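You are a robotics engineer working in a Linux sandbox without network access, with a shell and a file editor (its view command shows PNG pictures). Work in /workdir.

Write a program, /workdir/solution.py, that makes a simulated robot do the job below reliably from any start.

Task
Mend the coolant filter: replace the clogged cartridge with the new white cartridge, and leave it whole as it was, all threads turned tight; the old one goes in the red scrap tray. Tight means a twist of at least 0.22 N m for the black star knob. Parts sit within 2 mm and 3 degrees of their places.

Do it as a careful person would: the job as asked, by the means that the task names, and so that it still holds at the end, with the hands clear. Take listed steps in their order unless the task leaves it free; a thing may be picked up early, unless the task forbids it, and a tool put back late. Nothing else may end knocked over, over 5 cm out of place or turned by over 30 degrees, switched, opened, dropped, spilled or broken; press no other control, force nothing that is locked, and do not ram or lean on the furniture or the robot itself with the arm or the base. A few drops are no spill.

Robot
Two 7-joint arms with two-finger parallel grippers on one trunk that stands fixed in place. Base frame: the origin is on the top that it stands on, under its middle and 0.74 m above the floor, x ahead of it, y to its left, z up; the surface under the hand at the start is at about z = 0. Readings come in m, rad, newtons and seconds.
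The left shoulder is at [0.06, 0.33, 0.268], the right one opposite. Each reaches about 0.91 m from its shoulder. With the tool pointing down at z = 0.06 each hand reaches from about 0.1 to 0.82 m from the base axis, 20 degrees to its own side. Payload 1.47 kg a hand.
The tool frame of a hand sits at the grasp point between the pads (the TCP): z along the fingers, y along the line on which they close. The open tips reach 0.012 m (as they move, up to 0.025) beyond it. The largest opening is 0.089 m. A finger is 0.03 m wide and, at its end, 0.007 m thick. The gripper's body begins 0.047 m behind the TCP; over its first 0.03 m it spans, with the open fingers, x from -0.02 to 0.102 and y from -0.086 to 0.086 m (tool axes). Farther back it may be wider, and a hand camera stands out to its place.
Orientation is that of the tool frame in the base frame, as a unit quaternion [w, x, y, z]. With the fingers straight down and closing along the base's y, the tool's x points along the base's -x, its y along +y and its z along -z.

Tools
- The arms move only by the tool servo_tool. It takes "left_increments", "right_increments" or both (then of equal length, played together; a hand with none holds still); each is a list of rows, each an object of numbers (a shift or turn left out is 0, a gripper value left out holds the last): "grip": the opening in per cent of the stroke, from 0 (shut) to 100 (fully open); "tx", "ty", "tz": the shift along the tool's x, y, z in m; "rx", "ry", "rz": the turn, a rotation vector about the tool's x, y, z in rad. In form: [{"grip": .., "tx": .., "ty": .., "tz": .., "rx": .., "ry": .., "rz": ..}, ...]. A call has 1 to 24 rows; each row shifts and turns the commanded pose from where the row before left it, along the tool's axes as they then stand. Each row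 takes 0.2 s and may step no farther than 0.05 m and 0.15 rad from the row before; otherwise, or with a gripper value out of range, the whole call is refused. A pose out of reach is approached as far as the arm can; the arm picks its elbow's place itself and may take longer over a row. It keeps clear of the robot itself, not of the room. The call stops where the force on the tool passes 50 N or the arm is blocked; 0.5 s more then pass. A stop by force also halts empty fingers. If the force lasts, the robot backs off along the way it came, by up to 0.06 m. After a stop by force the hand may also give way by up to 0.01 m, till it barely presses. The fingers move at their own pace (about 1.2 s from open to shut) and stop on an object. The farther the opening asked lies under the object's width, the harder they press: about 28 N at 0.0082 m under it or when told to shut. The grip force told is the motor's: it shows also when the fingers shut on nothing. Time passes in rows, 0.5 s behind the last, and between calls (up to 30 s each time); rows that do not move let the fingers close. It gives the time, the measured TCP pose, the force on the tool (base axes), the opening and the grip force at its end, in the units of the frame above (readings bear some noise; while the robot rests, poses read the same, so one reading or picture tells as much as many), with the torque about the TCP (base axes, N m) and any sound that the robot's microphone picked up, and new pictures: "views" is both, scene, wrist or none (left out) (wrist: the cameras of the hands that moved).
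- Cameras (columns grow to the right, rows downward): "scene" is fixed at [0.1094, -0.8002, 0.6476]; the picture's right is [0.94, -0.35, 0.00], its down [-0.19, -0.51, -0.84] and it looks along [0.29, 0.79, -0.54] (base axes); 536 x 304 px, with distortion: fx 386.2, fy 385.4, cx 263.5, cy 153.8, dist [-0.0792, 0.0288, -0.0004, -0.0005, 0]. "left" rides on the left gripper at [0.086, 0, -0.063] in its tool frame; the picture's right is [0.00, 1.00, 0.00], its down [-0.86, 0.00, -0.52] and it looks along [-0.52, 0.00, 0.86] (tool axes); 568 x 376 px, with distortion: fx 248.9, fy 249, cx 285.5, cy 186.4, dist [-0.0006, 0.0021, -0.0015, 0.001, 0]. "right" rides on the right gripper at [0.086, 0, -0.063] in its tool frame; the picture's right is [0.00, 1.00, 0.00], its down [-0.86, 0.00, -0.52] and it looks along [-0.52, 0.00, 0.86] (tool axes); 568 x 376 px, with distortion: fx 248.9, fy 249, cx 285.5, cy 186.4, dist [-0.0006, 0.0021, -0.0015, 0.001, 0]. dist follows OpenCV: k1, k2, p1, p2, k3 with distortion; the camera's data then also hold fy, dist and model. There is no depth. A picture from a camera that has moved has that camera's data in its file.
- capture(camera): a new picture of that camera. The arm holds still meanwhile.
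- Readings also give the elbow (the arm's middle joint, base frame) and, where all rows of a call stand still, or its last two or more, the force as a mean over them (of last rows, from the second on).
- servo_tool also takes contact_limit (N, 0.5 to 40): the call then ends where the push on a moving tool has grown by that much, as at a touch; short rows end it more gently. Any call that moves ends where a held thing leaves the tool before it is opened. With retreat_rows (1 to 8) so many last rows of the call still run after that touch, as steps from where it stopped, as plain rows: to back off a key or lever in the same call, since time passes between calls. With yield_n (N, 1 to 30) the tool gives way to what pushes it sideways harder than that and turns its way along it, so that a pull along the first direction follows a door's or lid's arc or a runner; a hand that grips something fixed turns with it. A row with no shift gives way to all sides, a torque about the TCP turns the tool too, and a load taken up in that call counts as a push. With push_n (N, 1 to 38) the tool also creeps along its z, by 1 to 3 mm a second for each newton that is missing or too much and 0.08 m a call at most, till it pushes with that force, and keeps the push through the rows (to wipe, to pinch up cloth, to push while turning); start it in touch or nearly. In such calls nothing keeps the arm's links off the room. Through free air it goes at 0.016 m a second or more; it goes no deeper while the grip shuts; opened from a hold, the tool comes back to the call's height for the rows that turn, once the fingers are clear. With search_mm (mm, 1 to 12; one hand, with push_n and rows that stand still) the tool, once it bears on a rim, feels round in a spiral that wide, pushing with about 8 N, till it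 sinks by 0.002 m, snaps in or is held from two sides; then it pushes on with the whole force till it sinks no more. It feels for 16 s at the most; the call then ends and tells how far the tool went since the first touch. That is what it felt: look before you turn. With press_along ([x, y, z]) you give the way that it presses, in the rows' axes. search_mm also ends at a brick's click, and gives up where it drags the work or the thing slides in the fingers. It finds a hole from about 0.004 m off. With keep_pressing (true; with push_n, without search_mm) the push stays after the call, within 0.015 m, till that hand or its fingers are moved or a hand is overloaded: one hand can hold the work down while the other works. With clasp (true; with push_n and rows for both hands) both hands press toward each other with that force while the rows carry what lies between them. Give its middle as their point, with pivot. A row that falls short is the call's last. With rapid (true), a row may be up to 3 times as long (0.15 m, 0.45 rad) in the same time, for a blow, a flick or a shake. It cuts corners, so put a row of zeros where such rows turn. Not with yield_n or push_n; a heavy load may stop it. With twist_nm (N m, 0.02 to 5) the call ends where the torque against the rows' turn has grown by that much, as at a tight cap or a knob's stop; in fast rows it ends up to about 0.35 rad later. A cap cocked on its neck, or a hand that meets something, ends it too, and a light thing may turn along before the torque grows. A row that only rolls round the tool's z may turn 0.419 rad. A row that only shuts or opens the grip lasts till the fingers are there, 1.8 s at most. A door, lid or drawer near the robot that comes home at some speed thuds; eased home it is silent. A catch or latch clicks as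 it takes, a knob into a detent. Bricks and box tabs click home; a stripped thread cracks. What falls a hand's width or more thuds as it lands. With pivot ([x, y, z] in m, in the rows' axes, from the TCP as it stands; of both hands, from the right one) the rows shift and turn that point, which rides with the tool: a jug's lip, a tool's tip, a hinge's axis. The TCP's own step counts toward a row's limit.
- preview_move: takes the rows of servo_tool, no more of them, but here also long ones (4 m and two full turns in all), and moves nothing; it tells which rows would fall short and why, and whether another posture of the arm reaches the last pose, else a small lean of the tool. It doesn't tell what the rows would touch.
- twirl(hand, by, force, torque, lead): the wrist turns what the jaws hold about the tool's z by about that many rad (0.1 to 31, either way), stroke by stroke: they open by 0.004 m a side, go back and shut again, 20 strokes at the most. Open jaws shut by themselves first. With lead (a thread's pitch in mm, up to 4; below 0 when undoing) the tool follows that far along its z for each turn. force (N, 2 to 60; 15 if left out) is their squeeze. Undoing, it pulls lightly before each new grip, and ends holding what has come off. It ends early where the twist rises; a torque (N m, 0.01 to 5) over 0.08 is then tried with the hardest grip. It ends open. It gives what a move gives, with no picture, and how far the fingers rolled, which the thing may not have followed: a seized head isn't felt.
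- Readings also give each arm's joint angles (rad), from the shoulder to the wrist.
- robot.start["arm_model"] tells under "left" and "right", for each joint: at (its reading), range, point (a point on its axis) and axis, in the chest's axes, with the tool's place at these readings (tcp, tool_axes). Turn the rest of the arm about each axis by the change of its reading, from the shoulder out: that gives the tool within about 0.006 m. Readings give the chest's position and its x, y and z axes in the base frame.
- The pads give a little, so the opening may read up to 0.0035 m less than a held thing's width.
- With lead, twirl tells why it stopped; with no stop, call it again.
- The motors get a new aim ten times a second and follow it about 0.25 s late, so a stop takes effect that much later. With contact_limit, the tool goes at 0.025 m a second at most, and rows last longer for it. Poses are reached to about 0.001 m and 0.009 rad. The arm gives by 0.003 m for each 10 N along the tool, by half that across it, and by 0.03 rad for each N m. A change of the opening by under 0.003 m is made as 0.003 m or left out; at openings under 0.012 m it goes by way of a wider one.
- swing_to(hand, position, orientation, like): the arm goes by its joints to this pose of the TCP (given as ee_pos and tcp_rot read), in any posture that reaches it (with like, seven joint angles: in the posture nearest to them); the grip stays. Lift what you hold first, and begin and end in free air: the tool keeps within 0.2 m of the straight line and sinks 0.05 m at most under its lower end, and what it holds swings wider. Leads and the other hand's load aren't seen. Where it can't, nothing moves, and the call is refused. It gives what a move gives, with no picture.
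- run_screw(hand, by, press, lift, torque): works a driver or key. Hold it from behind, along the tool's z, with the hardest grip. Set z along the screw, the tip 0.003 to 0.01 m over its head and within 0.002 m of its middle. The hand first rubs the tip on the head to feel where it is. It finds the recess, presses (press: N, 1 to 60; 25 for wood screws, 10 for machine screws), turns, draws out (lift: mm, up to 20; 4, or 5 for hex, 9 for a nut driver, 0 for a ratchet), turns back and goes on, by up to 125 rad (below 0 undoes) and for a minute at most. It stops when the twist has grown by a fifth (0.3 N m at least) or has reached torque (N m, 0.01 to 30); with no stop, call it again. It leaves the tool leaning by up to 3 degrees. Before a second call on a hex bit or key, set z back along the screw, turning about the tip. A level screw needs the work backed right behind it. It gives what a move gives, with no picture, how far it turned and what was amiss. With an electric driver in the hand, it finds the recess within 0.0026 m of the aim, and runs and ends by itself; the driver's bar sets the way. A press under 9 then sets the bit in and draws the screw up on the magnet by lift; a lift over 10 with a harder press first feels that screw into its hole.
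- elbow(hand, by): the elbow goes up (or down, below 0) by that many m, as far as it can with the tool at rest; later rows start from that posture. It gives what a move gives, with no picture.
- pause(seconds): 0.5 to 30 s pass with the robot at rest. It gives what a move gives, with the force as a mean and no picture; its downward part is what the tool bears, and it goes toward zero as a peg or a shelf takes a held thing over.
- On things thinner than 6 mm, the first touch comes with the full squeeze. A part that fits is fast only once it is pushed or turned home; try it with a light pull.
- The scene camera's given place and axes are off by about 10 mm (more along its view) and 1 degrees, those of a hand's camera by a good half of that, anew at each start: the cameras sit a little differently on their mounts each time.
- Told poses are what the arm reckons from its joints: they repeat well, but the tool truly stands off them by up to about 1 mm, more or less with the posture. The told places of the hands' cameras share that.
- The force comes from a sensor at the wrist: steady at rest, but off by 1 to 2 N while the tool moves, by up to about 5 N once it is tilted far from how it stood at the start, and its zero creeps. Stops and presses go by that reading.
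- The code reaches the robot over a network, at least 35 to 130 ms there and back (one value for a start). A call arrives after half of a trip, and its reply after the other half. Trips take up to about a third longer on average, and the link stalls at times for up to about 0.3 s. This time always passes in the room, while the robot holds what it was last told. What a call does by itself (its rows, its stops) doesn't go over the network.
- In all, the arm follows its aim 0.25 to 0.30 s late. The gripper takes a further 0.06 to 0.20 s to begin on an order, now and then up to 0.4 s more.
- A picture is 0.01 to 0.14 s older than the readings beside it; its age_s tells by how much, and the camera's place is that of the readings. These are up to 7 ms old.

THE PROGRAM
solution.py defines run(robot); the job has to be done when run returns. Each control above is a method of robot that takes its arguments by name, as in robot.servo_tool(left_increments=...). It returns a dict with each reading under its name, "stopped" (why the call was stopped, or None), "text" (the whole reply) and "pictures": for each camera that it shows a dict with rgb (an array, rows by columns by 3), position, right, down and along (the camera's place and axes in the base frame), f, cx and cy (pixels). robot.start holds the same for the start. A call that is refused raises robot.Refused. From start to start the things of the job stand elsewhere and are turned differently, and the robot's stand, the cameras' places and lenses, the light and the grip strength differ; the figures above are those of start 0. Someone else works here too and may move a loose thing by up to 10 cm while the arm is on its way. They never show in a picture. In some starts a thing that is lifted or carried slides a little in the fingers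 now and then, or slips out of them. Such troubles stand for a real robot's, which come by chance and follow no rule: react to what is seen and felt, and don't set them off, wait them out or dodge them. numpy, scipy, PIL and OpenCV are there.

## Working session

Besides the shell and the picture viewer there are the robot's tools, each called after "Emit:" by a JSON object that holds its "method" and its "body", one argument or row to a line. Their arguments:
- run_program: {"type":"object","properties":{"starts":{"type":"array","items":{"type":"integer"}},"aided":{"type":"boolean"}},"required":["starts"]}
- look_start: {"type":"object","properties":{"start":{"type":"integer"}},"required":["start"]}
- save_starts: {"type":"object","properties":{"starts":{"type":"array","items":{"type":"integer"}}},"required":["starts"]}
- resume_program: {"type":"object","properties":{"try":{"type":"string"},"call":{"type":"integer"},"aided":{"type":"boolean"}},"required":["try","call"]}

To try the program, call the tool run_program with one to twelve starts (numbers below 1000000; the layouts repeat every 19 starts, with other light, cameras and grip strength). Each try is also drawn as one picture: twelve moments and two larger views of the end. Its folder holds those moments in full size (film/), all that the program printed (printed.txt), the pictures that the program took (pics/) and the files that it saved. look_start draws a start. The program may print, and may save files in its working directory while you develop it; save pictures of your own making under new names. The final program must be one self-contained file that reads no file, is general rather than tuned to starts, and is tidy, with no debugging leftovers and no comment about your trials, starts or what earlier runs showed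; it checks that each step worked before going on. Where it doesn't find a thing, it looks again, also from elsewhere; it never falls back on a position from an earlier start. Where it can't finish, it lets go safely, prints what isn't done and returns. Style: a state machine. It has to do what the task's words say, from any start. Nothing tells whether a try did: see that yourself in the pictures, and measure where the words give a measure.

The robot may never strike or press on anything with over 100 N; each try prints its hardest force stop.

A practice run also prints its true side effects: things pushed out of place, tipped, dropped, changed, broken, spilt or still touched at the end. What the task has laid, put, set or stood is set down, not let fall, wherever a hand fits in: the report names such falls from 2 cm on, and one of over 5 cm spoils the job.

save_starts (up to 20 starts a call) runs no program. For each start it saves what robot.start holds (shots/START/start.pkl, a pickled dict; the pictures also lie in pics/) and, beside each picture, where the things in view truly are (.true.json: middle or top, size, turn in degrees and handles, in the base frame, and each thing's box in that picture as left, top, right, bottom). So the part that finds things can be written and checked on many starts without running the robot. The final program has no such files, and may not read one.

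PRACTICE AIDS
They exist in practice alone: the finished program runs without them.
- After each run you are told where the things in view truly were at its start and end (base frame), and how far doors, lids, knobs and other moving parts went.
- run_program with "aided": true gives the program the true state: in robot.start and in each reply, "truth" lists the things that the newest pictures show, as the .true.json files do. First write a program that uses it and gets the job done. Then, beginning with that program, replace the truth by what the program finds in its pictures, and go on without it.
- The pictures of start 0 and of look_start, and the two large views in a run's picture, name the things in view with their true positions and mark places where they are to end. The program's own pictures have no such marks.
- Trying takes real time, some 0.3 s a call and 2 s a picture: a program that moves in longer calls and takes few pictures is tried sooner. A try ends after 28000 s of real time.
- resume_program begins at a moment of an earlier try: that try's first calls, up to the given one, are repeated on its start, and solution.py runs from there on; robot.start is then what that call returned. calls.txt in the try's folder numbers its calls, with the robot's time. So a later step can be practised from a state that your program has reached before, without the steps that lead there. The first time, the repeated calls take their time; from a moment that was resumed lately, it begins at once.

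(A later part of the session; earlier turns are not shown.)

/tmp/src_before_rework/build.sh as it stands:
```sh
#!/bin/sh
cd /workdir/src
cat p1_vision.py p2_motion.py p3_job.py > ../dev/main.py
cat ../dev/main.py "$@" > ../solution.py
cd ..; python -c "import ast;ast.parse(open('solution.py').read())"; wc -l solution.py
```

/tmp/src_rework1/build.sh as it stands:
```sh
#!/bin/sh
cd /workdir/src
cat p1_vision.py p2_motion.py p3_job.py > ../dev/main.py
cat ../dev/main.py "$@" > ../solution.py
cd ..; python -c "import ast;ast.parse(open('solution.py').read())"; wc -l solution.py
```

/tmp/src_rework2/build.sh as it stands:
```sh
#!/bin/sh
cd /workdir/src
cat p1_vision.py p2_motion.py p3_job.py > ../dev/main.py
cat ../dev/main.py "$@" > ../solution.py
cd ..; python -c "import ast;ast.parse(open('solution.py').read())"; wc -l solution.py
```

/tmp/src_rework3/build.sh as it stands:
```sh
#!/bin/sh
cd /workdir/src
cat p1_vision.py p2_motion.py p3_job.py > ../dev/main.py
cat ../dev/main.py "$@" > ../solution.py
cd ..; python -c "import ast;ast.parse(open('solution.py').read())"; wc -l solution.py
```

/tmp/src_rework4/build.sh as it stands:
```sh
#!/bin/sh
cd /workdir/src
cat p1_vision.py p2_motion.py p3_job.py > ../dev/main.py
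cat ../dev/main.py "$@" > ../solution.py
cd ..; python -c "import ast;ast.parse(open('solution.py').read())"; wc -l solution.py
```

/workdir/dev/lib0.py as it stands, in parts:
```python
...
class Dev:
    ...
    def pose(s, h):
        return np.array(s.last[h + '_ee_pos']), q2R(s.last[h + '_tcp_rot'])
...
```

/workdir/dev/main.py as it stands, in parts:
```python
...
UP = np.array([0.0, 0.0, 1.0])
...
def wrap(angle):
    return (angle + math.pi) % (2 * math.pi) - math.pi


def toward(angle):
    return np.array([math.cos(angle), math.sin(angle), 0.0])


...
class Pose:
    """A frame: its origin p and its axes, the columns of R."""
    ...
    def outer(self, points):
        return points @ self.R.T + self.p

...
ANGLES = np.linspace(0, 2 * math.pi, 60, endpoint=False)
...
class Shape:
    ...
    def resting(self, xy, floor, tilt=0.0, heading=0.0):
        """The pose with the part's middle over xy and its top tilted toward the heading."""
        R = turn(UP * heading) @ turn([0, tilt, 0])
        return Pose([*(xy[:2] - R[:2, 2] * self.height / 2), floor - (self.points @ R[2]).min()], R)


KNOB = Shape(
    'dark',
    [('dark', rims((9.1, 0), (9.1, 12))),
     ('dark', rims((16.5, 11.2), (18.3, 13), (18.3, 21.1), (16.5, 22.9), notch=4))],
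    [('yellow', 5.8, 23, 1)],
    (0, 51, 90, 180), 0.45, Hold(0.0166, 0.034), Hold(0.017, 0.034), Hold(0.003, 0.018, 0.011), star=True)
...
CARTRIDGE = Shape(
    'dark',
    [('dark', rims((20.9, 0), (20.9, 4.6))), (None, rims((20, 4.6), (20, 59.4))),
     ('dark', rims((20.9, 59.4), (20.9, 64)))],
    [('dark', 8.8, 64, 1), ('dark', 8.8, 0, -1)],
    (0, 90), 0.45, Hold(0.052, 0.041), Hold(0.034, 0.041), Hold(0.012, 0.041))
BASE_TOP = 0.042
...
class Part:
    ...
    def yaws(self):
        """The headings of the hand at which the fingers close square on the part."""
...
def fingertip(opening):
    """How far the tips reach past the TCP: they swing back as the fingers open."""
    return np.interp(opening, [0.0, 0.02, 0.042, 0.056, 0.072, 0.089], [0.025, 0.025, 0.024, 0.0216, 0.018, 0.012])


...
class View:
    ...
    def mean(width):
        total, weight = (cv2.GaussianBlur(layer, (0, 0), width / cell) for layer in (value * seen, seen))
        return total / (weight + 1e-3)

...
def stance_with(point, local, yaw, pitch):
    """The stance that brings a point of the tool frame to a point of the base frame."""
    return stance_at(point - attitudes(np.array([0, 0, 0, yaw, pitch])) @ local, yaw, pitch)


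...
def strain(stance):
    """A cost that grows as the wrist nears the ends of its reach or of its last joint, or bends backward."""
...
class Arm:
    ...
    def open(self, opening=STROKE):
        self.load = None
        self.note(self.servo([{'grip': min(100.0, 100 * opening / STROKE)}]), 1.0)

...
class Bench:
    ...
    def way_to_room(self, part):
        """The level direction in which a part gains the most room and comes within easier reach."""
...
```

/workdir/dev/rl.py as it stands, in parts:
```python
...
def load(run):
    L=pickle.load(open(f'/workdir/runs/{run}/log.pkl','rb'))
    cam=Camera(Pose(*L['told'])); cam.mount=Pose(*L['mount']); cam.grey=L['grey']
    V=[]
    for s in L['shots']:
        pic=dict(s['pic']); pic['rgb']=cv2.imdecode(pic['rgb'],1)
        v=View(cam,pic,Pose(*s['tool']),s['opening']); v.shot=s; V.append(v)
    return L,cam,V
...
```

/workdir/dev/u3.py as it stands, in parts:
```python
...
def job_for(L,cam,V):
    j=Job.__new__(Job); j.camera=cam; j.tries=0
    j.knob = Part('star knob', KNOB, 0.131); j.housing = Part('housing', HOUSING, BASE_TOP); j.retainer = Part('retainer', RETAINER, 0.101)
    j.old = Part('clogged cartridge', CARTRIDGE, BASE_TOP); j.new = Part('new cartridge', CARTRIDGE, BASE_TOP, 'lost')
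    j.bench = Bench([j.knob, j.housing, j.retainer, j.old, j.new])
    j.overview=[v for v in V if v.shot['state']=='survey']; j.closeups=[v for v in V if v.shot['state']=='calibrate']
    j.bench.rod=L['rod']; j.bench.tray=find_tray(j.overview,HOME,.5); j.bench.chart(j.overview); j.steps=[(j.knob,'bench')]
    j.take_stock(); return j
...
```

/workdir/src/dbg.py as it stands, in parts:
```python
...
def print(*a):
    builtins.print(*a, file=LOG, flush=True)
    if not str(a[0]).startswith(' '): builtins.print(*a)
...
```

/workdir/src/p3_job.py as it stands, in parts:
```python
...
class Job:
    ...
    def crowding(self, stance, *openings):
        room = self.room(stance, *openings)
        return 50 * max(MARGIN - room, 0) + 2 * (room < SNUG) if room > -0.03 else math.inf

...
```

View /tmp/a.png

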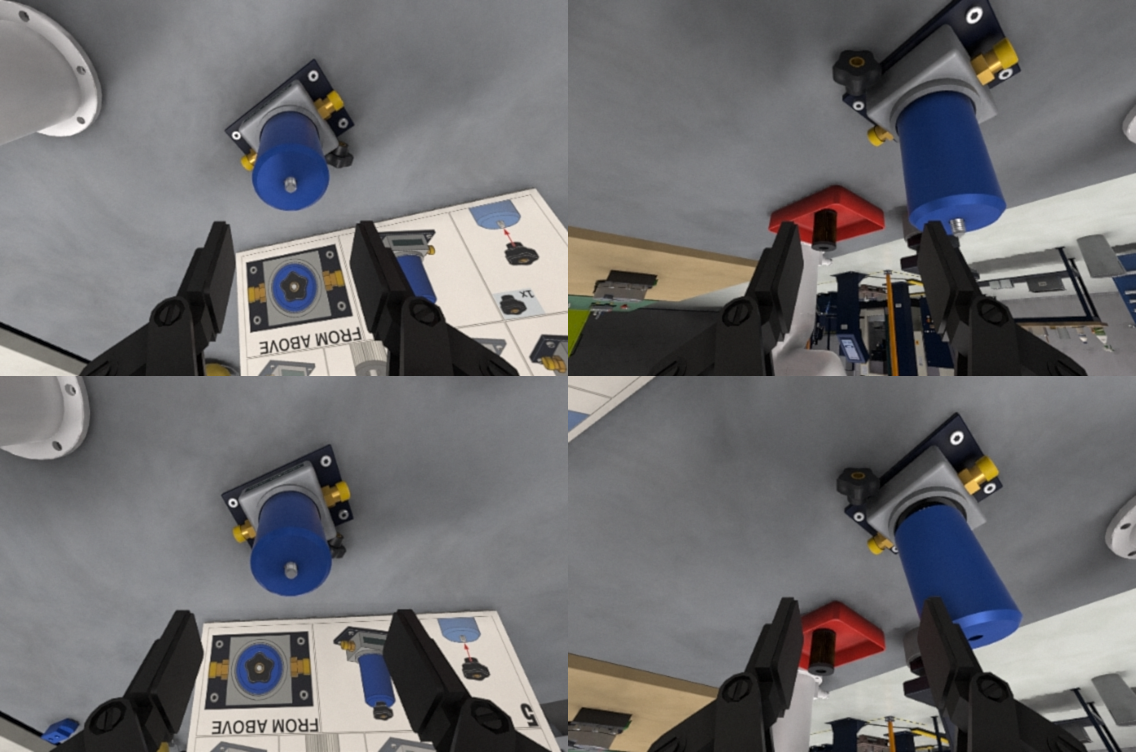

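```bash
cd /workdir/runs; sed -n '/DROP star knob insert/,$p' 034_start254/full.txt | cut -c1-260 | head -120; grep -n -i "force\|side effect\|touch" 034_start254/calls.txt | head
```

```text
  DROP star knob insert [ 0.261 -0.15   0.193 -0.587  0.   ]
 insert      star knob         t   701 cpu  0.1 [ 0.261 -0.151  0.193 -0.582 -0.001] w 0.0 j [0.7, -0.7, 0.0, 2.7, 0.0, 1.1, -1.9]
star knob: it slipped out of the fingers
 recover     star knob         t   704 cpu  0.0 [ 0.261 -0.151  0.25  -0.582 -0.001] w 0.0 j [0.7, -0.7, 0.0, 2.6, 0.0, 1.3, -1.9]
      hover [ 0.26  -0.15   0.162 -0.628  0.   ] room 93
    on_rod #62 NONE true [0.315, -0.12, 0.017] tilt 90 
 locate      star knob         t   707 cpu  0.4 [ 0.26  -0.15   0.212 -0.629  0.   ] w 0.06 j [0.7, -0.7, 0.0, 2.7, 0.0, 1.2, -1.8]
star knob: it is not where it was expected
 recover     star knob         t   710 cpu  0.0 [ 0.26  -0.15   0.25  -0.631  0.001] w 0.06 j [0.7, -0.7, 0.0, 2.6, 0.0, 1.3, -1.8]
 locate      star knob         t   710 cpu  0.0 [ 0.26  -0.15   0.25  -0.631  0.001] w 0.06 j [0.7, -0.7, 0.0, 2.6, 0.0, 1.3, -1.8]
    ranked 1.56 [ 0.315 -0.12   0.018] tilt 89.9 err [-0.1, 0.1, 1.3] true tilt 90
 search      star knob         t   726 cpu 18.9 [ 0.26  -0.15   0.241 -4.71   0.35 ] w 0.0888 j [0.4, -0.5, 0.5, 2.4, -0.0, 1.4, 2.3]
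      hover [ 0.323 -0.128  0.033 -3.929 -0.5  ] room -27
    spot #66 [ 0.316 -0.12   0.018] tilt 88.4 err [1.3, -0.4, 1.4] true tilt 90 share 0.66
 locate      star knob         t   751 cpu  1.0 [ 0.323 -0.128  0.169 -3.928 -0.5  ] w 0.06 j [0.6, -0.3, -0.2, 2.5, 0.4, 1.1, 0.9]
      hover [ 0.314 -0.123  0.062 -0.275  0.   ] room -8
 draw_clear  star knob         t   769 cpu  0.1 [ 0.314 -0.122  0.084 -0.275  0.001] w 0.0189 j [1.0, -0.2, -0.3, 2.7, -0.1, 0.6, -2.1]
star knob: the fingertips did not meet it
 recover     star knob         t   778 cpu  0.0 [ 0.314 -0.122  0.25  -0.275 -0.   ] w 0.06 j [1.0, -0.5, -0.3, 2.4, -0.1, 1.2, -2.1]
 locate      star knob         t   778 cpu  0.0 [ 0.314 -0.122  0.25  -0.275 -0.   ] w 0.06 j [1.0, -0.5, -0.3, 2.4, -0.1, 1.2, -2.1]
    ranked 1.10 [ 0.315 -0.12   0.018] tilt 90.2 err [-0.2, 0.2, 1.3] true tilt 90
    on_rod #70 NONE true [0.315, -0.12, 0.017] tilt 90 
    ranked 1.48 [ 0.314 -0.12   0.018] tilt 90.7 err [-0.8, 0.2, 1.2] true tilt 90
 search      star knob         t   842 cpu 65.5 [ 0.27  -0.1    0.38  -4.41   0.349] w 0.0888 j [0.6, -0.4, 0.3, 2.0, -0.2, 1.8, 2.2]
      hover [ 0.323 -0.128  0.032 -3.901 -0.5  ] room -27
    spot #74 [ 0.316 -0.121  0.018] tilt 89.0 err [1.4, -0.6, 1.3] true tilt 90 share 0.66
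 locate      star knob         t   880 cpu  0.9 [ 0.323 -0.128  0.169 -3.902 -0.499] w 0.06 j [0.7, -0.2, -0.3, 2.5, 0.4, 1.1, 0.9]
      hover [ 0.324 -0.129  0.033 -3.937 -0.5  ] room -27
 grasp       star knob         t   884 cpu  0.0 [ 0.325 -0.129  0.139 -3.941 -0.498] w 0.06 j [0.7, -0.2, -0.3, 2.5, 0.5, 1.0, 0.9]
star knob: the fingers met something on the way down
 recover     star knob         t   889 cpu  0.0 [ 0.325 -0.129  0.25  -3.941 -0.498] w 0.06 j [0.7, -0.4, -0.3, 2.4, 0.4, 1.3, 1.1]
 locate      star knob         t   889 cpu  0.0 [ 0.325 -0.129  0.25  -3.941 -0.498] w 0.06 j [0.7, -0.4, -0.3, 2.4, 0.4, 1.3, 1.1]
    ranked 1.01 [ 0.315 -0.12   0.018] tilt 90.5 err [-0.2, -0.0, 1.3] true tilt 90
    on_rod #78 NONE true [0.315, -0.12, 0.017] tilt 90 
    ranked 1.36 [0.127 0.148 0.018] tilt 50.7 err [-187.6, 268.0, 1.3] true tilt 90
 search      star knob         t   961 cpu 66.3 [ 0.27  -0.1    0.38  -4.511  0.35 ] w 0.0888 j [0.3, -0.4, 0.5, 2.0, -0.1, 1.8, 2.2]
      no reach [ 0.13  0.15  0.04 -1.11  0.  ] right hand would fall short: row 24 (row 24: the arm would meet the other arm; short by 0.197 m and 0.0 rad; another posture of the arm reaches the last pose)
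      hover [ 0.127  0.148  0.036 -1.107  0.26 ] room -7
    spot #82 NONE true [0.315, -0.12, 0.017] tilt 90 
 locate      star knob         t  1003 cpu  1.0 [ 0.127  0.149  0.105 -1.107  0.26 ] w 0.06 j [1.1, 0.1, 0.3, 2.4, 0.3, 0.5, -0.9]
star knob: it is not where it was expected
 recover     star knob         t  1011 cpu  0.0 [ 0.127  0.149  0.25  -1.108  0.261] w 0.06 j [1.1, -0.1, 0.3, 2.2, 0.2, 0.9, -0.8]
 locate      star knob         t  1011 cpu  0.0 [ 0.127  0.149  0.25  -1.108  0.261] w 0.06 j [1.1, -0.1, 0.3, 2.2, 0.2, 0.9, -0.8]
    ranked 1.06 [0.106 0.19  0.022] tilt 89.9 err [-209.0, 310.5, 5.2] true tilt 90
    on_rod #86 NONE true [0.315, -0.12, 0.017] tilt 90 
    ranked 1.38 [ 0.315 -0.12   0.018] tilt 90.8 err [0.1, 0.0, 1.3] true tilt 90
 search      star knob         t  1073 cpu 64.8 [ 0.27  -0.1    0.38  -4.612  0.348] w 0.0888 j [0.2, -0.4, 0.6, 1.9, -0.0, 1.8, 2.2]
 locate      star knob         t  1073 cpu  0.0 [ 0.27  -0.1    0.38  -4.612  0.348] w 0.0888 j [0.2, -0.4, 0.6, 1.9, -0.0, 1.8, 2.2]
      hover [ 0.317 -0.122  0.062 -0.784  0.   ] room -14
 draw_clear  star knob         t  1122 cpu  0.1 [ 0.317 -0.121  0.099 -0.78  -0.006] w 0.0189 j [1.0, -0.3, -0.4, 2.7, -0.2, 0.7, -1.6]
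star knob: the fingertips did not meet it
 recover     star knob         t  1128 cpu  0.0 [ 0.318 -0.121  0.217 -0.781 -0.   ] w 0.0603 j [1.0, -0.5, -0.3, 2.5, -0.2, 1.1, -1.5]
 locate      star knob         t  1128 cpu  0.0 [ 0.318 -0.121  0.217 -0.781 -0.   ] w 0.0603 j [1.0, -0.5, -0.3, 2.5, -0.2, 1.1, -1.5]
    ranked 0.89 [ 0.315 -0.12   0.018] tilt 90.3 err [-0.2, 0.0, 1.3] true tilt 90
    on_rod #93 NONE true [0.315, -0.12, 0.017] tilt 90 
    ranked 1.22 [0.127 0.147 0.018] tilt 50.8 err [-187.5, 267.3, 1.3] true tilt 90
 search      star knob         t  1194 cpu 60.7 [ 0.27  -0.1    0.38  -4.408  0.35 ] w 0.0888 j [0.6, -0.4, 0.3, 2.0, -0.2, 1.8, 2.2]
      no reach [ 0.13  0.15  0.04 -1.07  0.  ] right hand would fall short: row 24 (row 24: the arm would meet the other arm; short by 0.198 m and 0.0 rad; another posture of the arm reaches the last pose)
      hover [ 0.129  0.145  0.035 -1.068  0.5  ] room -10
    spot #97 NONE true [0.315, -0.12, 0.017] tilt 90 
 locate      star knob         t  1236 cpu  1.0 [ 0.129  0.145  0.106 -1.07   0.499] w 0.06 j [1.6, 0.1, -0.2, 2.4, 1.0, 0.4, -1.6]
star knob: it is not where it was expected
 recover     star knob         t  1244 cpu  0.0 [ 0.129  0.145  0.25  -1.07   0.499] w 0.06 j [1.5, -0.2, -0.2, 2.3, 0.5, 0.7, -1.1]
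 locate      star knob         t  1244 cpu  0.0 [ 0.129  0.145  0.25  -1.07   0.499] w 0.06 j [1.5, -0.2, -0.2, 2.3, 0.5, 0.7, -1.1]
    ranked 1.04 [0.106 0.19  0.022] tilt 91.0 err [-208.8, 310.3, 5.1] true tilt 90
    on_rod #101 NONE true [0.315, -0.12, 0.017] tilt 90 
    ranked 1.16 [ 0.314 -0.12   0.018] tilt 90.7 err [-0.6, 0.2, 1.2] true tilt 90
    ranked 1.16 [ 0.314 -0.12   0.018] tilt 90.7 err [-0.6, 0.2, 1.2] true tilt 90
    ranked 1.25 [ 0.314 -0.119  0.018] tilt 90.1 err [-0.8, 1.1, 1.3] true tilt 90
 search      star knob         t  1414 cpu 256.7 [ 0.27   0.12   0.381 -4.205  0.35 ] w 0.0888 j [1.0, 0.3, 0.4, 1.2, -0.4, 1.9, 2.4]
      hover [ 0.321 -0.125  0.032 -3.919 -0.26 ] room -26
    spot #111 [ 0.316 -0.121  0.018] tilt 89.3 err [0.9, -0.6, 1.3] true tilt 90 share 0.71
 locate      star knob         t  1451 cpu  0.9 [ 0.321 -0.125  0.168 -3.918 -0.261] w 0.06 j [0.6, -0.3, -0.1, 2.6, 0.3, 1.0, 1.1]
      hover [ 0.322 -0.127  0.032 -3.924 -0.26 ] room -26
 grasp       star knob         t  1457 cpu  0.0 [ 0.323 -0.126  0.083 -3.919 -0.266] w 0.0597 j [0.6, -0.1, -0.1, 2.7, 0.4, 0.7, 1.0]
star knob: the fingers met something on the way down
 recover     star knob         t  1465 cpu  0.0 [ 0.323 -0.126  0.25  -3.92  -0.264] w 0.06 j [0.5, -0.4, -0.0, 2.4, 0.2, 1.3, 1.2]
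 locate      star knob         t  1465 cpu  0.0 [ 0.323 -0.126  0.25  -3.92  -0.264] w 0.06 j [0.5, -0.4, -0.0, 2.4, 0.2, 1.3, 1.2]
    ranked 0.97 [ 0.314 -0.12   0.018] tilt 91.0 err [-0.5, 0.4, 1.4] true tilt 90
    on_rod #115 NONE true [0.315, -0.12, 0.017] tilt 90 
    ranked 1.09 [0.126 0.148 0.018] tilt 50.6 err [-188.8, 268.2, 1.3] true tilt 90
    ranked 1.09 [0.126 0.148 0.018] tilt 50.6 err [-188.8, 268.2, 1.3] true tilt 90
    ranked 1.11 [ 0.314 -0.119  0.018] tilt 90.0 err [-0.8, 0.9, 1.3] true tilt 90
    ranked 1.11 [ 0.314 -0.119  0.018] tilt 90.0 err [-0.8, 0.9, 1.3] true tilt 90
    ranked 1.27 [ 0.126 -0.887  0.018] tilt 89.7 err [-189.1, -767.4, 1.3] true tilt 90
 search      star knob         t  1748 cpu 609.6 [ 0.25  -0.62   0.261 -6.432  0.35 ] w 0.0888 j [-1.7, -0.3, 0.8, 2.2, -0.0, 1.4, 2.3]
      hover [ 0.117 -0.88   0.033 -7.026 -0.5  ] room 19
    spot #131 NONE true [0.315, -0.12, 0.017] tilt 90 
 locate      star knob         t  1786 cpu  1.2 [ 0.118 -0.879  0.082 -7.026 -0.5  ] w 0.06 j [-2.0, 0.4, 0.5, 2.2, 0.6, 0.3, 1.8]
star knob: it is not where it was expected
 recover     star knob         t  1795 cpu  0.0 [ 0.118 -0.88   0.25  -7.026 -0.499] w 0.06 j [-2.0, 0.1, 0.4, 2.1, 0.5, 0.8, 2.0]
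 locate      star knob         t  1795 cpu  0.0 [ 0.118 -0.88   0.25  -7.026 -0.499] w 0.06 j [-2.0, 0.1, 0.4, 2.1, 0.5, 0.8, 2.0]
    ranked 1.08 [ 0.376 -0.927  0.018] tilt 90.3 err [60.5, -806.9, 1.3] true tilt 90
    on_rod #135 NONE true [0.315, -0.12, 0.017] tilt 90 
    ranked 1.11 [0.132 0.161 0.018] tilt 50.8 err [-182.9, 280.8, 1.3] true tilt 90
    ranked 1.11 [0.132 0.161 0.018] tilt 50.8 err [-182.9, 280.8, 1.3] true tilt 90
    ranked 1.11 [0.132 0.161 0.018] tilt 50.8 err [-182.9, 280.8, 1.3] true tilt 90
    ranked 1.11 [0.132 0.161 0.018] tilt 50.8 err [-182.9, 280.8, 1.3] true tilt 90
    ranked 1.11 [0.132 0.161 0.018] tilt 50.8 err [-182.9, 280.8, 1.3] true tilt 90
 search      star knob         t  2078 cpu 546.5 [ 0.25  -0.62   0.261 -6.23   0.35 ] w 0.0888 j [-1.6, -0.4, 0.7, 2.2, -0.1, 1.4, 2.2]
 locate      star knob         t  2078 cpu  0.0 [ 0.25  -0.62   0.261 -6.23   0.35 ] w 0.0888 j [-1.6, -0.4, 0.7, 2.2, -0.1, 1.4, 2.2]
      hover [ 0.132  0.165  0.062 -1.538  0.   ] room 9
 draw_clear  star knob         t  2146 cpu  0.2 [ 0.132  0.165  0.041 -1.539  0.   ] w 0.018 j [0.6, 0.6, 0.9, 2.1, -0.6, 0.8, 0.3]
star knob: the fingertips did not meet it
 recover     star knob         t  2157 cpu  0.0 [ 0.132  0.166  0.25  -1.543  0.003] w 0.06 j [0.3, 0.2, 1.2, 1.9, -0.2, 1.2, -0.0]
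 locate      star knob         t  2157 cpu  0.0 [ 0.132  0.166  0.25  -1.543  0.003] w 0.06 j [0.3, 0.2, 1.2, 1.9, -0.2, 1.2, -0.0]
    ranked 1.02 [0.102 0.189 0.015] tilt 180.0 err [-213.4, 308.6, -1.5] true tilt 90
    on_rod #154 NONE true [0.315, -0.12, 0.017] tilt 90 
    ranked 1.07 [ 0.314 -0.12   0.018] tilt 90.7 err [-1.0, 0.2, 1.2] true tilt 90
    ranked 1.07 [ 0.314 -0.12   0.018] tilt 90.7 err [-1.0, 0.2, 1.2] true tilt 90
    ranked 1.12 [0.087 0.06  0.018] tilt 51.4 err [-228.1, 180.4, 1.3] true tilt 90
    ranked 1.12 [0.087 0.06  0.018] tilt 51.4 err [-228.1, 180.4, 1.3] true tilt 90
    ranked 1.12 [0.087 0.06  0.018] tilt 51.4 err [-228.1, 180.4, 1.3] true tilt 90
 search      star knob         t  2440 cpu 642.2 [ 0.25  -0.62   0.26  -6.334  0.349] w 0.0888 j [-1.2, -0.3, 0.3, 2.2, -0.2, 1.4, 2.4]
      hover [0.083 0.06  0.036 0.042 0.   ] room -10
    spot #170 NONE true [0.315, -0.12, 0.017] tilt 90 
 locate      star knob         t  2486 cpu  1.0 [ 0.083  0.06   0.233  0.043 -0.   ] w 0.06 j [1.1, -0.3, 0.4, 2.3, 0.1, 1.1, -1.8]
star knob: it is not where it was expected
Not done: star knob onto the filter, knob tightened.
 give_up     star knob         t  2490 cpu  0.0 [ 0.082  0.06   0.25   0.043 -0.   ] w 0.0888 j [1.1, -0.3, 0.4, 2.3, 0.1, 1.2, -1.8]
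```

```bash
cd /workdir/dev; python - <<'E'
import pickle
L=pickle.load(open('../runs/034_start254/log.pkl','rb'))
last=None
for i,s in enumerate(L['shots']):
    for t in s['truth']:
        if 'housing' in t['name'] and i>55:
            k=(tuple(t['centre']),t['tilt'])
            if k!=last: print(i,s['state'],s['t'],k)
            last=k
print([t for t in L['shots'][70]['truth']])
E
```

```text
56 lift 666.4 ((0.259, -0.15, 0.202), 0)
57 insert 668.1 ((0.26, -0.149, 0.207), 0)
58 check_seat 679.3 ((0.26, -0.15, 0.087), 0)
75 search 901.0 ((0.259, -0.15, 0.087), 0)
90 search 1134.5 ((0.256, -0.15, 0.1), 10)
112 search 1476.9 ((0.26, -0.15, 0.087), 0)
[{'name': 'white cartridge', 'centre': [0.26, -0.15, 0.074], 'size': [0.042, 0.041, 0.064], 'yaw': 142.0, 'tilt': 0, 'foot_top_z': [0.042, 0.106]}, {'name': 'blue filter housing', 'centre': [0.26, -0.15, 0.087], 'size': [0.056, 0.056, 0.089], 'yaw': -90.0, 'tilt': 0, 'foot_top_z': [0.042, 0.131]}, {'name': 'black star knob', 'centre': [0.315, -0.12, 0.017], 'size': [0.035, 0.033, 0.023], 'yaw': -136.0, 'tilt': 90, 'foot_top_z': [-0.005, 0.038]}, {'name': 'scrap', 'top': [0.148, 0.119, 0.004], 'size': [0.164, 0.124], 'yaw': -96.0}, {'name': 'leaflet', 'centre': [0.535, -0.171, 0.133], 'size': [0.42, 0.193, 0.265], 'yaw': -110.0, 'tilt': 0, 'foot_top_z': [0.0, 0.265]}, {'name': 'red scrap tray', 'centre': [0.148, 0.119, 0.018], 'size': [0.17, 0.13, 0.035], 'yaw': -96.0, 'tilt': 0, 'foot_top_z': [0.0, 0.035]}]
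```

```bash
cd /workdir/dev; cat u3.py; cat ../src/x_plant.py; cat smoke.py | head -60
```

```text
"""collect search events: finds per view, with truth"""
from rl import *
import glob,os,sys,time
NAMES = {'star knob': 'black star knob', 'housing': 'blue filter housing', 'retainer': 'yellow retainer', 'clogged cartridge': 'clogged cartridge', 'new cartridge': 'white cartridge'}
def job_for(L,cam,V):
    j=Job.__new__(Job); j.camera=cam; j.tries=0
    j.knob = Part('star knob', KNOB, 0.131); j.housing = Part('housing', HOUSING, BASE_TOP); j.retainer = Part('retainer', RETAINER, 0.101)
    j.old = Part('clogged cartridge', CARTRIDGE, BASE_TOP); j.new = Part('new cartridge', CARTRIDGE, BASE_TOP, 'lost')
    j.bench = Bench([j.knob, j.housing, j.retainer, j.old, j.new])
    j.overview=[v for v in V if v.shot['state']=='survey']; j.closeups=[v for v in V if v.shot['state']=='calibrate']
    j.bench.rod=L['rod']; j.bench.tray=find_tray(j.overview,HOME,.5); j.bench.chart(j.overview); j.steps=[(j.knob,'bench')]
    j.take_stock(); return j
def events(run):
    L,cam,V=load(run); j=None; i=0; T={}
    while i<len(V):
        s=V[i].shot
        if s['state']!='search':
            T.update({t['name']:t for t in s['truth']}); i+=1; continue
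        k=i
        while k<len(V) and V[k].shot['state']=='search' and k-i<13: T.update({t['name']:t for t in V[k].shot['truth']}); k+=1
        if j is None: j=job_for(L,cam,V)
        part=next(p for p in j.bench.parts if p.name==s['part'])
        for p in j.bench.parts:
            t=T.get(NAMES[p.name]); p.place='rod'
            if t and apart(t['centre'],j.bench.rod)>.02: p.place='bench'; p.pose=p.shape.resting(np.array(t['centre']),0)
        part.place='lost'; part.pose=Pose(*s['pose'])
        seen=any(t['name']==NAMES[part.name] for v in V[i:k] for t in v.shot['truth'])
        yield j,part,V[i:k],T.get(NAMES[part.name]),seen,i
        i=k
if __name__=='__main__':
    out={}
    runs=sorted(os.path.basename(r) for r in glob.glob('/workdir/runs/0[12][90]_start*') if os.path.basename(r)[:3] in('019','020'))[int(sys.argv[1])::2]
    for run in runs:
        n=collections=None; last=None
        for j,part,W,t,seen,i in events(run):
            key=(part.name,tuple(t['centre']) if t else None)
            if key==last: continue
            last=key
            t0=time.process_time()
            finds=[j.sightings(part,v,v.tool.p,.25 if n<3 else .35,part.shape.rests,8) for n,v in enumerate(W)]
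            out[run,i]=[[(s,p.p,p.R) for s,p in f] for f in finds]
            print(run,i,part.name,len(W),'%.0fs'%(time.process_time()-t0),flush=True)
    pickle.dump(out,open('/tmp/finds%s.pkl'%sys.argv[1],'wb'))

class Trial(Dev):
    """lays each part down close to an obstacle, shoves it against that, and lets the job go on from there"""
    def __init__(s, robot):
        super().__init__(robot)
        s.rng = np.random.default_rng(int(robot.start['pictures']['right']['rgb'].astype(np.int64).sum()))
        s.planted = set(); plain = s.lift
        def lift():
            nxt = plain()
            if s.part.name not in s.planted:
                s.planted.add(s.part.name); return s.traced('plant', s.plant)
            return nxt
        s.lift = lift
    def again(s, state):
        return super().again(state) if s.arm.reply['t'] < 2200 else s.give_up
    def plant(s):
        part, bench, arm = s.part, s.bench, s.arm
        places = GRID.reshape(-1, 3); d = lookup(bench.to_covered, places)
        ok = (np.abs(d - part.shape.radius - 0.045) < 0.004) & (places[:, 0] > 0.15) & (np.linalg.norm((places - bench.rod)[:, :2], axis=1) < 0.3) & (bench.to_known(places) > 0.03) & ((np.linalg.norm(places[:, :2] - SHOULDER, axis=1) > 0.2) | (s.rng.random() < 0.3))
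        places = places[ok]; places = places[s.rng.permutation(len(places))[:2]]
        pitch = 1.13 if s.rng.random() < (0.9 if part.shape.height > 0.05 else 0.5) else 0.0
        s.lower(s.hover(s.placings(part, [(0.0, p) for p in places], pitch), CARRY))
        for _ in range(2):
            pose = s.spot(part, s.look())
            if pose is None: break
            part.pose = pose; s.hold = part.shape.hold(pose)
            if part.top > 0.065: break
            gx, gy = np.gradient(cv2.GaussianBlur(bench.to_covered, (0, 0), 2)); way = -np.array([lookup(gx, part.middle), lookup(gy, part.middle)]); way /= np.linalg.norm(way)
            dist = lookup(bench.to_covered, part.points).min() + 0.005
            if dist < 0.008: break
            opening = 0.55 * s.hold.width; arm.open(opening)
            top = part.pose.outer(UP * s.hold.height) * [1, 1, 0] + part.top * UP
            try: stance = s.hover([(0.0, stance_with(top, fingertip(opening) * UP, yaw, 0.0)) for yaw in part.yaws], 0.02, opening)
            except OutOfReach: break
            touched = arm.feel(raised(stance, -0.015), 2, 0.003); start = arm.stance
            arm.press_along(line(start, start + np.r_[min(dist, 0.08) * way, 0, 0, 0], 0.003))
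            moved = (arm.stance - start)[:3]; before = part.middle
            part.pose.p[:2] += moved[:2]
            arm.go(raised(arm.stance, HOVER), 0.004); arm.open()
            s.look(); t = s.T[NAMES[part.name]]
            print('  PLANT', part.name, 'tilt %.0f' % math.degrees(pose.tilt), 'touched', touched, mm(start[2] - stance[2]), 'hand', mm(moved), 'part', mm((t['centre'] - before)[:2]), 'tilt', t['tilt'], 'across %.0f' % math.degrees(wrap(math.atan2(way[1], way[0]) - stance[YAW])))
        part.miss(); s.rise()
        return s.search
"""runs the motion side on a kinematic stub"""
from u3 import *
class Stub:
    class Refused(Exception): pass
    def __init__(s,pic): s.pose=pose_of(HOME); s.w=.089; s.held=.03; s.pic=pic; s.start=s.reply(); s.n=0
    def reply(s,stopped=None):
        x,y,z,w=Rotation.from_matrix(s.pose.R).as_quat(); r={'stopped':stopped,'text':'every row is in reach','pictures':{'right':s.pic}}
        st=s.pose.R[:,1]
        for k in('left','right'): r.update({k+'_tcp_rot':[w,x,y,z],k+'_ee_pos':s.pose.p.copy(),k+'_width':s.w,k+'_joint angles':[0,0,0,0,0,0,wrap(free_yaw(s.pose.p)-math.atan2(-st[0],st[1]))]})
        return r
    def servo_tool(s,right_increments=None,**k):
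        s.n+=1
        for r in right_increments:
            t=np.array([r.get(a,0) for a in('tx','ty','tz','rx','ry','rz')]); assert np.linalg.norm(t[:3])<=.05 and np.linalg.norm(t[3:])<=.15,t
            s.pose=s.pose@Pose(t[:3],turn(t[3:]))
            if 'grip' in r: s.w=max(r['grip']*STROKE/100,s.held if r['grip']==0 else 0)
        assert 0<len(right_increments)<=24
        return s.reply('touch' if k.get('contact_limit',9)<=3 else None)
    def preview_move(s,**k): return s.reply()
if __name__=='__main__':
    L,cam,V=load('024_start61'); j0=job_for(L,cam,V); r=Stub(V[0].picture); j=Job(r); j.camera=cam; j.bench=j0.bench; j.bench.parts[:]=[j.knob,j.housing,j.retainer,j.old,j.new]
    for p in j.bench.parts: p.pose=Pose(j.bench.rod+p.seat*UP)
    j.new.place='bench'; j.new.pose=j0.new.pose; j.ready=True
    for part in (j.knob,j.housing,j.retainer,j.old):
        for rest in part.shape.rests:
            j.steps=[(part,'bench')]; part.place='bench'; part.pose=part.shape.resting(np.array([.36,-.3,0]),0,math.radians(rest),.5); r.held=part.shape.hold(part.pose).width
            t0=time.process_time(); st=j.hover_over(part); t1=time.process_time()
            if part.top<.065: j.draw_clear(); j.tries=0
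            j.reach_round(part); j.pinch(part); j.lift(); rs,pitch=landing(part.shape,j.skew()); j.spot=lambda p,v: p.pose; j.goal_=0; j.tries=0; j.tried=[]; j.steps.append(j.steps[0]); j.set_down()
            print(part.name,rest,'grasp pitch',st[4].round(2),'release',round(pitch,2),'-> rest',round(math.degrees(rs)),round(math.degrees(part.pose.tilt)),'hover cpu %.1f'%(t1-t0))
        part.place='rod'; part.pose=Pose(j.bench.rod+part.seat*UP)
```

```bash
cd /workdir; src/build.sh >/dev/null; cd dev; cat > w7.py <<'E'
from u3 import *
rng=np.random.default_rng(1)
def opts(j,part,pitches,edges,w):
    hold,way=part.shape.hold(part.pose),j.bench.way_to_room(part)
    width=0.55*hold.width
    top = part.pose.outer(UP * hold.height) * [1, 1, 0] + part.top * UP
    options=[]
    for yaw in part.yaws[0] + ANGLES[::5]:
        behind = top - 0.4 * part.shape.radius * (way @ toward(yaw)) * toward(yaw)
        askew = np.abs(wrap(part.yaws - yaw)).min()
        for pitch in pitches:
            tip = [-0.015 * np.sign(pitch), 0, fingertip(width)]
            options.append((0.5 * askew + w*abs(pitch), stance_with(behind, tip, yaw, pitch),askew))
    sc=sorted(((c+j.crowding(st,width)+strain(st),j.room(st,width),st,a) for c,st,a in options),key=lambda e:e[0])
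    return sc[0]
res={}
for run in ['034_start254','024_start61','034_start258']:
    L,cam,V=load(run); j=job_for(L,cam,V)
    j.old.place='tray'; j.old.pose=CARTRIDGE.resting(j.bench.tray.p,0.004); j.new.place='rod'; j.new.pose=Pose(j.bench.rod+BASE_TOP*UP)
    part=j.knob; j.steps=[(part,'rod')]
    for k in range(20):
        a=rng.uniform(0,6.28); d=rng.uniform(.06,.075); rest=rng.choice([51,90,180,0])
        part.place='bench'; part.pose=KNOB.resting(j.bench.rod+d*toward(a),0,math.radians(rest),rng.uniform(0,6.28))
        out=[]
        for name,p in (('old',(0,.4,.8)),('new',(0,-.4,.4,.8)),('new2',(0,-.25,-.5,.4,.8))):
            c,room,st,askew=opts(j,part,p,None,1); res.setdefault(name,[]).append(room); out.append('%s room %4.0f pitch %4.1f askew %.1f strain %.1f'%(name,room*1e3,st[4],askew,strain(st)))
        print(run,rest,'%.3f'%d,' | '.join(out))
for n,r in res.items(): print(n,np.mean(np.array(r)<0),np.mean(np.array(r)<-.005))
E
python w7.py
```

```text
Traceback (most recent call last):
  File "/workdir/dev/w7.py", line 26, in <module>
    c,room,st,askew=opts(j,part,p,None,1); res.setdefault(name,[]).append(room); out.append('%s room %4.0f pitch %4.1f askew %.1f strain %.1f'%(name,room*1e3,st[4],askew,strain(st)))
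                    ~~~~^^^^^^^^^^^^^^^^^
  File "/workdir/dev/w7.py", line 14, in opts
    sc=sorted(((c+j.crowding(st,width)+strain(st),j.room(st,width),st,a) for c,st,a in options),key=lambda e:e[0])
  File "/workdir/dev/w7.py", line 14, in <genexpr>
    sc=sorted(((c+j.crowding(st,width)+strain(st),j.room(st,width),st,a) for c,st,a in options),key=lambda e:e[0])
                  ~~~~~~~~~~^^^^^^^^^^
  File "/workdir/dev/main.py", line 1497, in crowding
    room = self.room(stance, *openings)
  File "/workdir/dev/main.py", line 1493, in room
    body = self.body(*openings or (self.hold.width, self.hold.width + SPARE))
  File "/workdir/dev/main.py", line 1489, in body
    return np.vstack(hands + ([spheres(self.grip.outer(self.part.shape.points))] if self.arm.load else []))
                                                                                    ^^^^^^^^
AttributeError: 'Job' object has no attribute 'arm'
```

```bash
cd /workdir/dev; sed -i "s/j=job_for(L,cam,V)$/j=job_for(L,cam,V); j.arm=type('A',(),dict(load=None))/" w7.py; python w7.py
```

```text
034_start254 51 0.074 old room   -3 pitch  0.0 askew 0.5 strain 0.0 | new room   -3 pitch  0.0 askew 0.5 strain 0.0 | new2 room   -3 pitch  0.0 askew 0.5 strain 0.0
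034_start254 51 0.066 old room  -12 pitch  0.0 askew 0.0 strain 0.0 | new room  -12 pitch  0.0 askew 0.0 strain 0.0 | new2 room  -12 pitch  0.0 askew 0.0 strain 0.0
034_start254 51 0.068 old room  -11 pitch  0.0 askew 0.0 strain 0.0 | new room  -11 pitch  0.0 askew 0.0 strain 0.0 | new2 room  -11 pitch  0.0 askew 0.0 strain 0.0
034_start254 51 0.065 old room  -14 pitch  0.0 askew 0.0 strain 0.0 | new room  -14 pitch  0.0 askew 0.0 strain 0.0 | new2 room  -14 pitch  0.0 askew 0.0 strain 0.0
034_start254 0 0.067 old room  -11 pitch  0.0 askew 0.1 strain 0.0 | new room  -11 pitch  0.0 askew 0.1 strain 0.0 | new2 room  -11 pitch  0.0 askew 0.1 strain 0.0
034_start254 51 0.064 old room  -13 pitch  0.0 askew 0.0 strain 0.0 | new room  -13 pitch  0.0 askew 0.0 strain 0.0 | new2 room  -13 pitch  0.0 askew 0.0 strain 0.0
034_start254 51 0.067 old room  -13 pitch  0.0 askew 0.0 strain 0.0 | new room  -13 pitch  0.0 askew 0.0 strain 0.0 | new2 room  -13 pitch  0.0 askew 0.0 strain 0.0
034_start254 0 0.068 old room   -8 pitch  0.0 askew 0.1 strain 0.1 | new room   -8 pitch  0.0 askew 0.1 strain 0.1 | new2 room   -8 pitch  0.0 askew 0.1 strain 0.1
034_start254 90 0.075 old room    5 pitch  0.4 askew 1.0 strain 0.0 | new room    5 pitch  0.4 askew 1.0 strain 0.0 | new2 room    5 pitch  0.4 askew 1.0 strain 0.0
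034_start254 180 0.072 old room    5 pitch  0.0 askew 0.1 strain 1.0 | new room    5 pitch  0.0 askew 0.1 strain 1.0 | new2 room    5 pitch  0.0 askew 0.1 strain 1.0
034_start254 180 0.061 old room  -13 pitch  0.0 askew 0.0 strain 0.0 | new room  -13 pitch  0.0 askew 0.0 strain 0.0 | new2 room  -13 pitch  0.0 askew 0.0 strain 0.0
034_start254 180 0.070 old room   -6 pitch  0.0 askew 0.1 strain 0.0 | new room   -6 pitch  0.0 askew 0.1 strain 0.0 | new2 room   -6 pitch  0.0 askew 0.1 strain 0.0
034_start254 90 0.064 old room   -9 pitch  0.0 askew 0.0 strain 0.0 | new room   -9 pitch  0.0 askew 0.0 strain 0.0 | new2 room   -9 pitch  0.0 askew 0.0 strain 0.0
034_start254 0 0.071 old room   -6 pitch  0.0 askew 0.0 strain 0.1 | new room   -6 pitch  0.0 askew 0.0 strain 0.1 | new2 room   -6 pitch  0.0 askew 0.0 strain 0.1
034_start254 0 0.070 old room  -10 pitch  0.0 askew 0.0 strain 0.0 | new room  -10 pitch  0.0 askew 0.0 strain 0.0 | new2 room  -10 pitch  0.0 askew 0.0 strain 0.0
034_start254 0 0.063 old room  -17 pitch  0.0 askew 0.0 strain 0.1 | new room  -17 pitch  0.0 askew 0.0 strain 0.1 | new2 room  -17 pitch  0.0 askew 0.0 strain 0.1
034_start254 0 0.073 old room   -9 pitch  0.0 askew 0.0 strain 0.0 | new room   -9 pitch  0.0 askew 0.0 strain 0.0 | new2 room   -9 pitch  0.0 askew 0.0 strain 0.0
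034_start254 0 0.060 old room  -18 pitch  0.0 askew 0.2 strain 0.0 | new room  -18 pitch  0.0 askew 0.2 strain 0.0 | new2 room  -18 pitch  0.0 askew 0.2 strain 0.0
034_start254 0 0.073 old room   -2 pitch  0.0 askew 0.0 strain 0.1 | new room   -2 pitch  0.0 askew 0.0 strain 0.1 | new2 room   -2 pitch  0.0 askew 0.0 strain 0.1
034_start254 90 0.072 old room    2 pitch  0.0 askew 1.0 strain 1.6 | new room    2 pitch  0.0 askew 1.0 strain 1.6 | new2 room    2 pitch  0.0 askew 1.0 strain 1.6
024_start61 90 0.067 old room  -14 pitch  0.0 askew 0.0 strain 0.0 | new room  -14 pitch  0.0 askew 0.0 strain 0.0 | new2 room  -14 pitch  0.0 askew 0.0 strain 0.0
024_start61 0 0.060 old room  -13 pitch  0.0 askew 0.1 strain 0.0 | new room  -13 pitch  0.0 askew 0.1 strain 0.0 | new2 room  -13 pitch  0.0 askew 0.1 strain 0.0
024_start61 90 0.072 old room   -8 pitch  0.0 askew 0.0 strain 0.0 | new room   -8 pitch  0.0 askew 0.0 strain 0.0 | new2 room   -8 pitch  0.0 askew 0.0 strain 0.0
024_start61 0 0.072 old room   -4 pitch  0.0 askew 0.0 strain 0.0 | new room   -4 pitch  0.0 askew 0.0 strain 0.0 | new2 room   -4 pitch  0.0 askew 0.0 strain 0.0
024_start61 0 0.061 old room  -17 pitch  0.0 askew 0.0 strain 0.0 | new room  -17 pitch  0.0 askew 0.0 strain 0.0 | new2 room  -17 pitch  0.0 askew 0.0 strain 0.0
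024_start61 0 0.065 old room  -13 pitch  0.0 askew 0.0 strain 0.1 | new room  -13 pitch  0.0 askew 0.0 strain 0.1 | new2 room  -13 pitch  0.0 askew 0.0 strain 0.1
024_start61 180 0.066 old room   -8 pitch  0.0 askew 0.0 strain 0.0 | new room   -8 pitch  0.0 askew 0.0 strain 0.0 | new2 room   -8 pitch  0.0 askew 0.0 strain 0.0
024_start61 51 0.062 old room  -17 pitch  0.0 askew 0.0 strain 0.1 | new room  -17 pitch  0.0 askew 0.0 strain 0.1 | new2 room  -17 pitch  0.0 askew 0.0 strain 0.1
024_start61 180 0.071 old room   -4 pitch  0.0 askew 0.1 strain 0.1 | new room   -4 pitch  0.0 askew 0.1 strain 0.1 | new2 room   -4 pitch  0.0 askew 0.1 strain 0.1
024_start61 180 0.069 old room   -6 pitch  0.0 askew 0.1 strain 0.0 | new room   -6 pitch  0.0 askew 0.1 strain 0.0 | new2 room   -6 pitch  0.0 askew 0.1 strain 0.0
024_start61 0 0.068 old room  -10 pitch  0.0 askew 0.0 strain 0.0 | new room  -10 pitch  0.0 askew 0.0 strain 0.0 | new2 room  -10 pitch  0.0 askew 0.0 strain 0.0
024_start61 51 0.064 old room  -10 pitch  0.0 askew 0.0 strain 0.1 | new room  -10 pitch  0.0 askew 0.0 strain 0.1 | new2 room  -10 pitch  0.0 askew 0.0 strain 0.1
024_start61 51 0.071 old room    3 pitch  0.8 askew 1.0 strain 0.1 | new room    3 pitch  0.8 askew 1.0 strain 0.1 | new2 room    3 pitch  0.8 askew 1.0 strain 0.1
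024_start61 180 0.066 old room  -10 pitch  0.0 askew 0.0 strain 0.0 | new room  -10 pitch  0.0 askew 0.0 strain 0.0 | new2 room  -10 pitch  0.0 askew 0.0 strain 0.0
024_start61 90 0.069 old room  -12 pitch  0.0 askew 0.0 strain 0.0 | new room  -12 pitch  0.0 askew 0.0 strain 0.0 | new2 room  -12 pitch  0.0 askew 0.0 strain 0.0
024_start61 0 0.067 old room  -12 pitch  0.0 askew 0.0 strain 0.0 | new room  -12 pitch  0.0 askew 0.0 strain 0.0 | new2 room  -12 pitch  0.0 askew 0.0 strain 0.0
024_start61 90 0.063 old room  -12 pitch  0.0 askew 0.0 strain 0.0 | new room  -12 pitch  0.0 askew 0.0 strain 0.0 | new2 room  -12 pitch  0.0 askew 0.0 strain 0.0
024_start61 90 0.069 old room  -12 pitch  0.0 askew 0.0 strain 0.0 | new room  -12 pitch  0.0 askew 0.0 strain 0.0 | new2 room  -12 pitch  0.0 askew 0.0 strain 0.0
024_start61 180 0.072 old room   -4 pitch  0.0 askew 0.0 strain 0.1 | new room   -4 pitch  0.0 askew 0.0 strain 0.1 | new2 room   -4 pitch  0.0 askew 0.0 strain 0.1
024_start61 0 0.070 old room   -9 pitch  0.0 askew 0.0 strain 0.1 | new room   -9 pitch  0.0 askew 0.0 strain 0.1 | new2 room   -9 pitch  0.0 askew 0.0 strain 0.1
034_start258 180 0.067 old room   -8 pitch  0.0 askew 0.1 strain 0.0 | new room   -8 pitch  0.0 askew 0.1 strain 0.0 | new2 room   -8 pitch  0.0 askew 0.1 strain 0.0
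034_start258 51 0.072 old room    3 pitch  0.8 askew 1.6 strain 0.2 | new room    3 pitch  0.8 askew 1.6 strain 0.2 | new2 room    3 pitch  0.8 askew 1.6 strain 0.2
034_start258 0 0.068 old room   -9 pitch  0.0 askew 0.2 strain 0.1 | new room   -9 pitch  0.0 askew 0.2 strain 0.1 | new2 room   -9 pitch  0.0 askew 0.2 strain 0.1
034_start258 51 0.064 old room  -13 pitch  0.0 askew 0.0 strain 0.0 | new room  -13 pitch  0.0 askew 0.0 strain 0.0 | new2 room  -13 pitch  0.0 askew 0.0 strain 0.0
034_start258 180 0.071 old room   -4 pitch  0.0 askew 0.1 strain 0.0 | new room   -4 pitch  0.0 askew 0.1 strain 0.0 | new2 room   -4 pitch  0.0 askew 0.1 strain 0.0
034_start258 51 0.073 old room    3 pitch  0.8 askew 0.0 strain 0.1 | new room    3 pitch  0.8 askew 0.0 strain 0.1 | new2 room    3 pitch  0.8 askew 0.0 strain 0.1
034_start258 0 0.069 old room   -9 pitch  0.0 askew 0.2 strain 0.0 | new room   -9 pitch  0.0 askew 0.2 strain 0.0 | new2 room   -9 pitch  0.0 askew 0.2 strain 0.0
034_start258 180 0.066 old room  -10 pitch  0.0 askew 0.0 strain 0.0 | new room  -10 pitch  0.0 askew 0.0 strain 0.0 | new2 room  -10 pitch  0.0 askew 0.0 strain 0.0
034_start258 180 0.075 old room   -0 pitch  0.0 askew 0.1 strain 0.0 | new room   -0 pitch  0.0 askew 0.1 strain 0.0 | new2 room    2 pitch -0.5 askew 0.1 strain 0.0
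034_start258 0 0.066 old room   -9 pitch  0.0 askew 0.1 strain 0.0 | new room   -9 pitch  0.0 askew 0.1 strain 0.0 | new2 room   -9 pitch  0.0 askew 0.1 strain 0.0
034_start258 51 0.060 old room  -16 pitch  0.0 askew 0.0 strain 0.0 | new room  -16 pitch  0.0 askew 0.0 strain 0.0 | new2 room  -11 pitch -0.2 askew 0.0 strain 0.0
034_start258 90 0.071 old room    5 pitch  0.8 askew 0.5 strain 0.1 | new room    5 pitch  0.8 askew 0.5 strain 0.1 | new2 room    5 pitch  0.8 askew 0.5 strain 0.1
034_start258 90 0.074 old room    2 pitch  0.0 askew 0.5 strain 0.1 | new room    2 pitch  0.0 askew 0.5 strain 0.1 | new2 room    2 pitch  0.0 askew 0.5 strain 0.1
034_start258 51 0.064 old room  -10 pitch  0.0 askew 0.0 strain 0.0 | new room  -10 pitch  0.0 askew 0.0 strain 0.0 | new2 room  -10 pitch  0.0 askew 0.0 strain 0.0
034_start258 180 0.072 old room    3 pitch  0.8 askew 0.1 strain 0.0 | new room    3 pitch  0.8 askew 0.1 strain 0.0 | new2 room    3 pitch  0.8 askew 0.1 strain 0.0
034_start258 180 0.060 old room  -10 pitch  0.0 askew 0.1 strain 0.1 | new room  -10 pitch  0.0 askew 0.1 strain 0.1 | new2 room  -10 pitch  0.0 askew 0.1 strain 0.1
034_start258 0 0.067 old room  -10 pitch  0.0 askew 0.2 strain 0.0 | new room  -10 pitch  0.0 askew 0.2 strain 0.0 | new2 room  -10 pitch  0.0 askew 0.2 strain 0.0
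034_start258 51 0.066 old room  -11 pitch  0.0 askew 0.0 strain 0.0 | new room  -11 pitch  0.0 askew 0.0 strain 0.0 | new2 room  -11 pitch  0.0 askew 0.0 strain 0.0
034_start258 51 0.073 old room    8 pitch  0.0 askew 0.0 strain 0.5 | new room    8 pitch  0.0 askew 0.0 strain 0.5 | new2 room    8 pitch  0.0 askew 0.0 strain 0.5
034_start258 180 0.072 old room   -3 pitch  0.0 askew 0.0 strain 0.0 | new room   -3 pitch  0.0 askew 0.0 strain 0.0 | new2 room   -3 pitch  0.0 askew 0.0 strain 0.0
old 0.8333333333333334 0.7
new 0.8333333333333334 0.7
new2 0.8166666666666667 0.7
```

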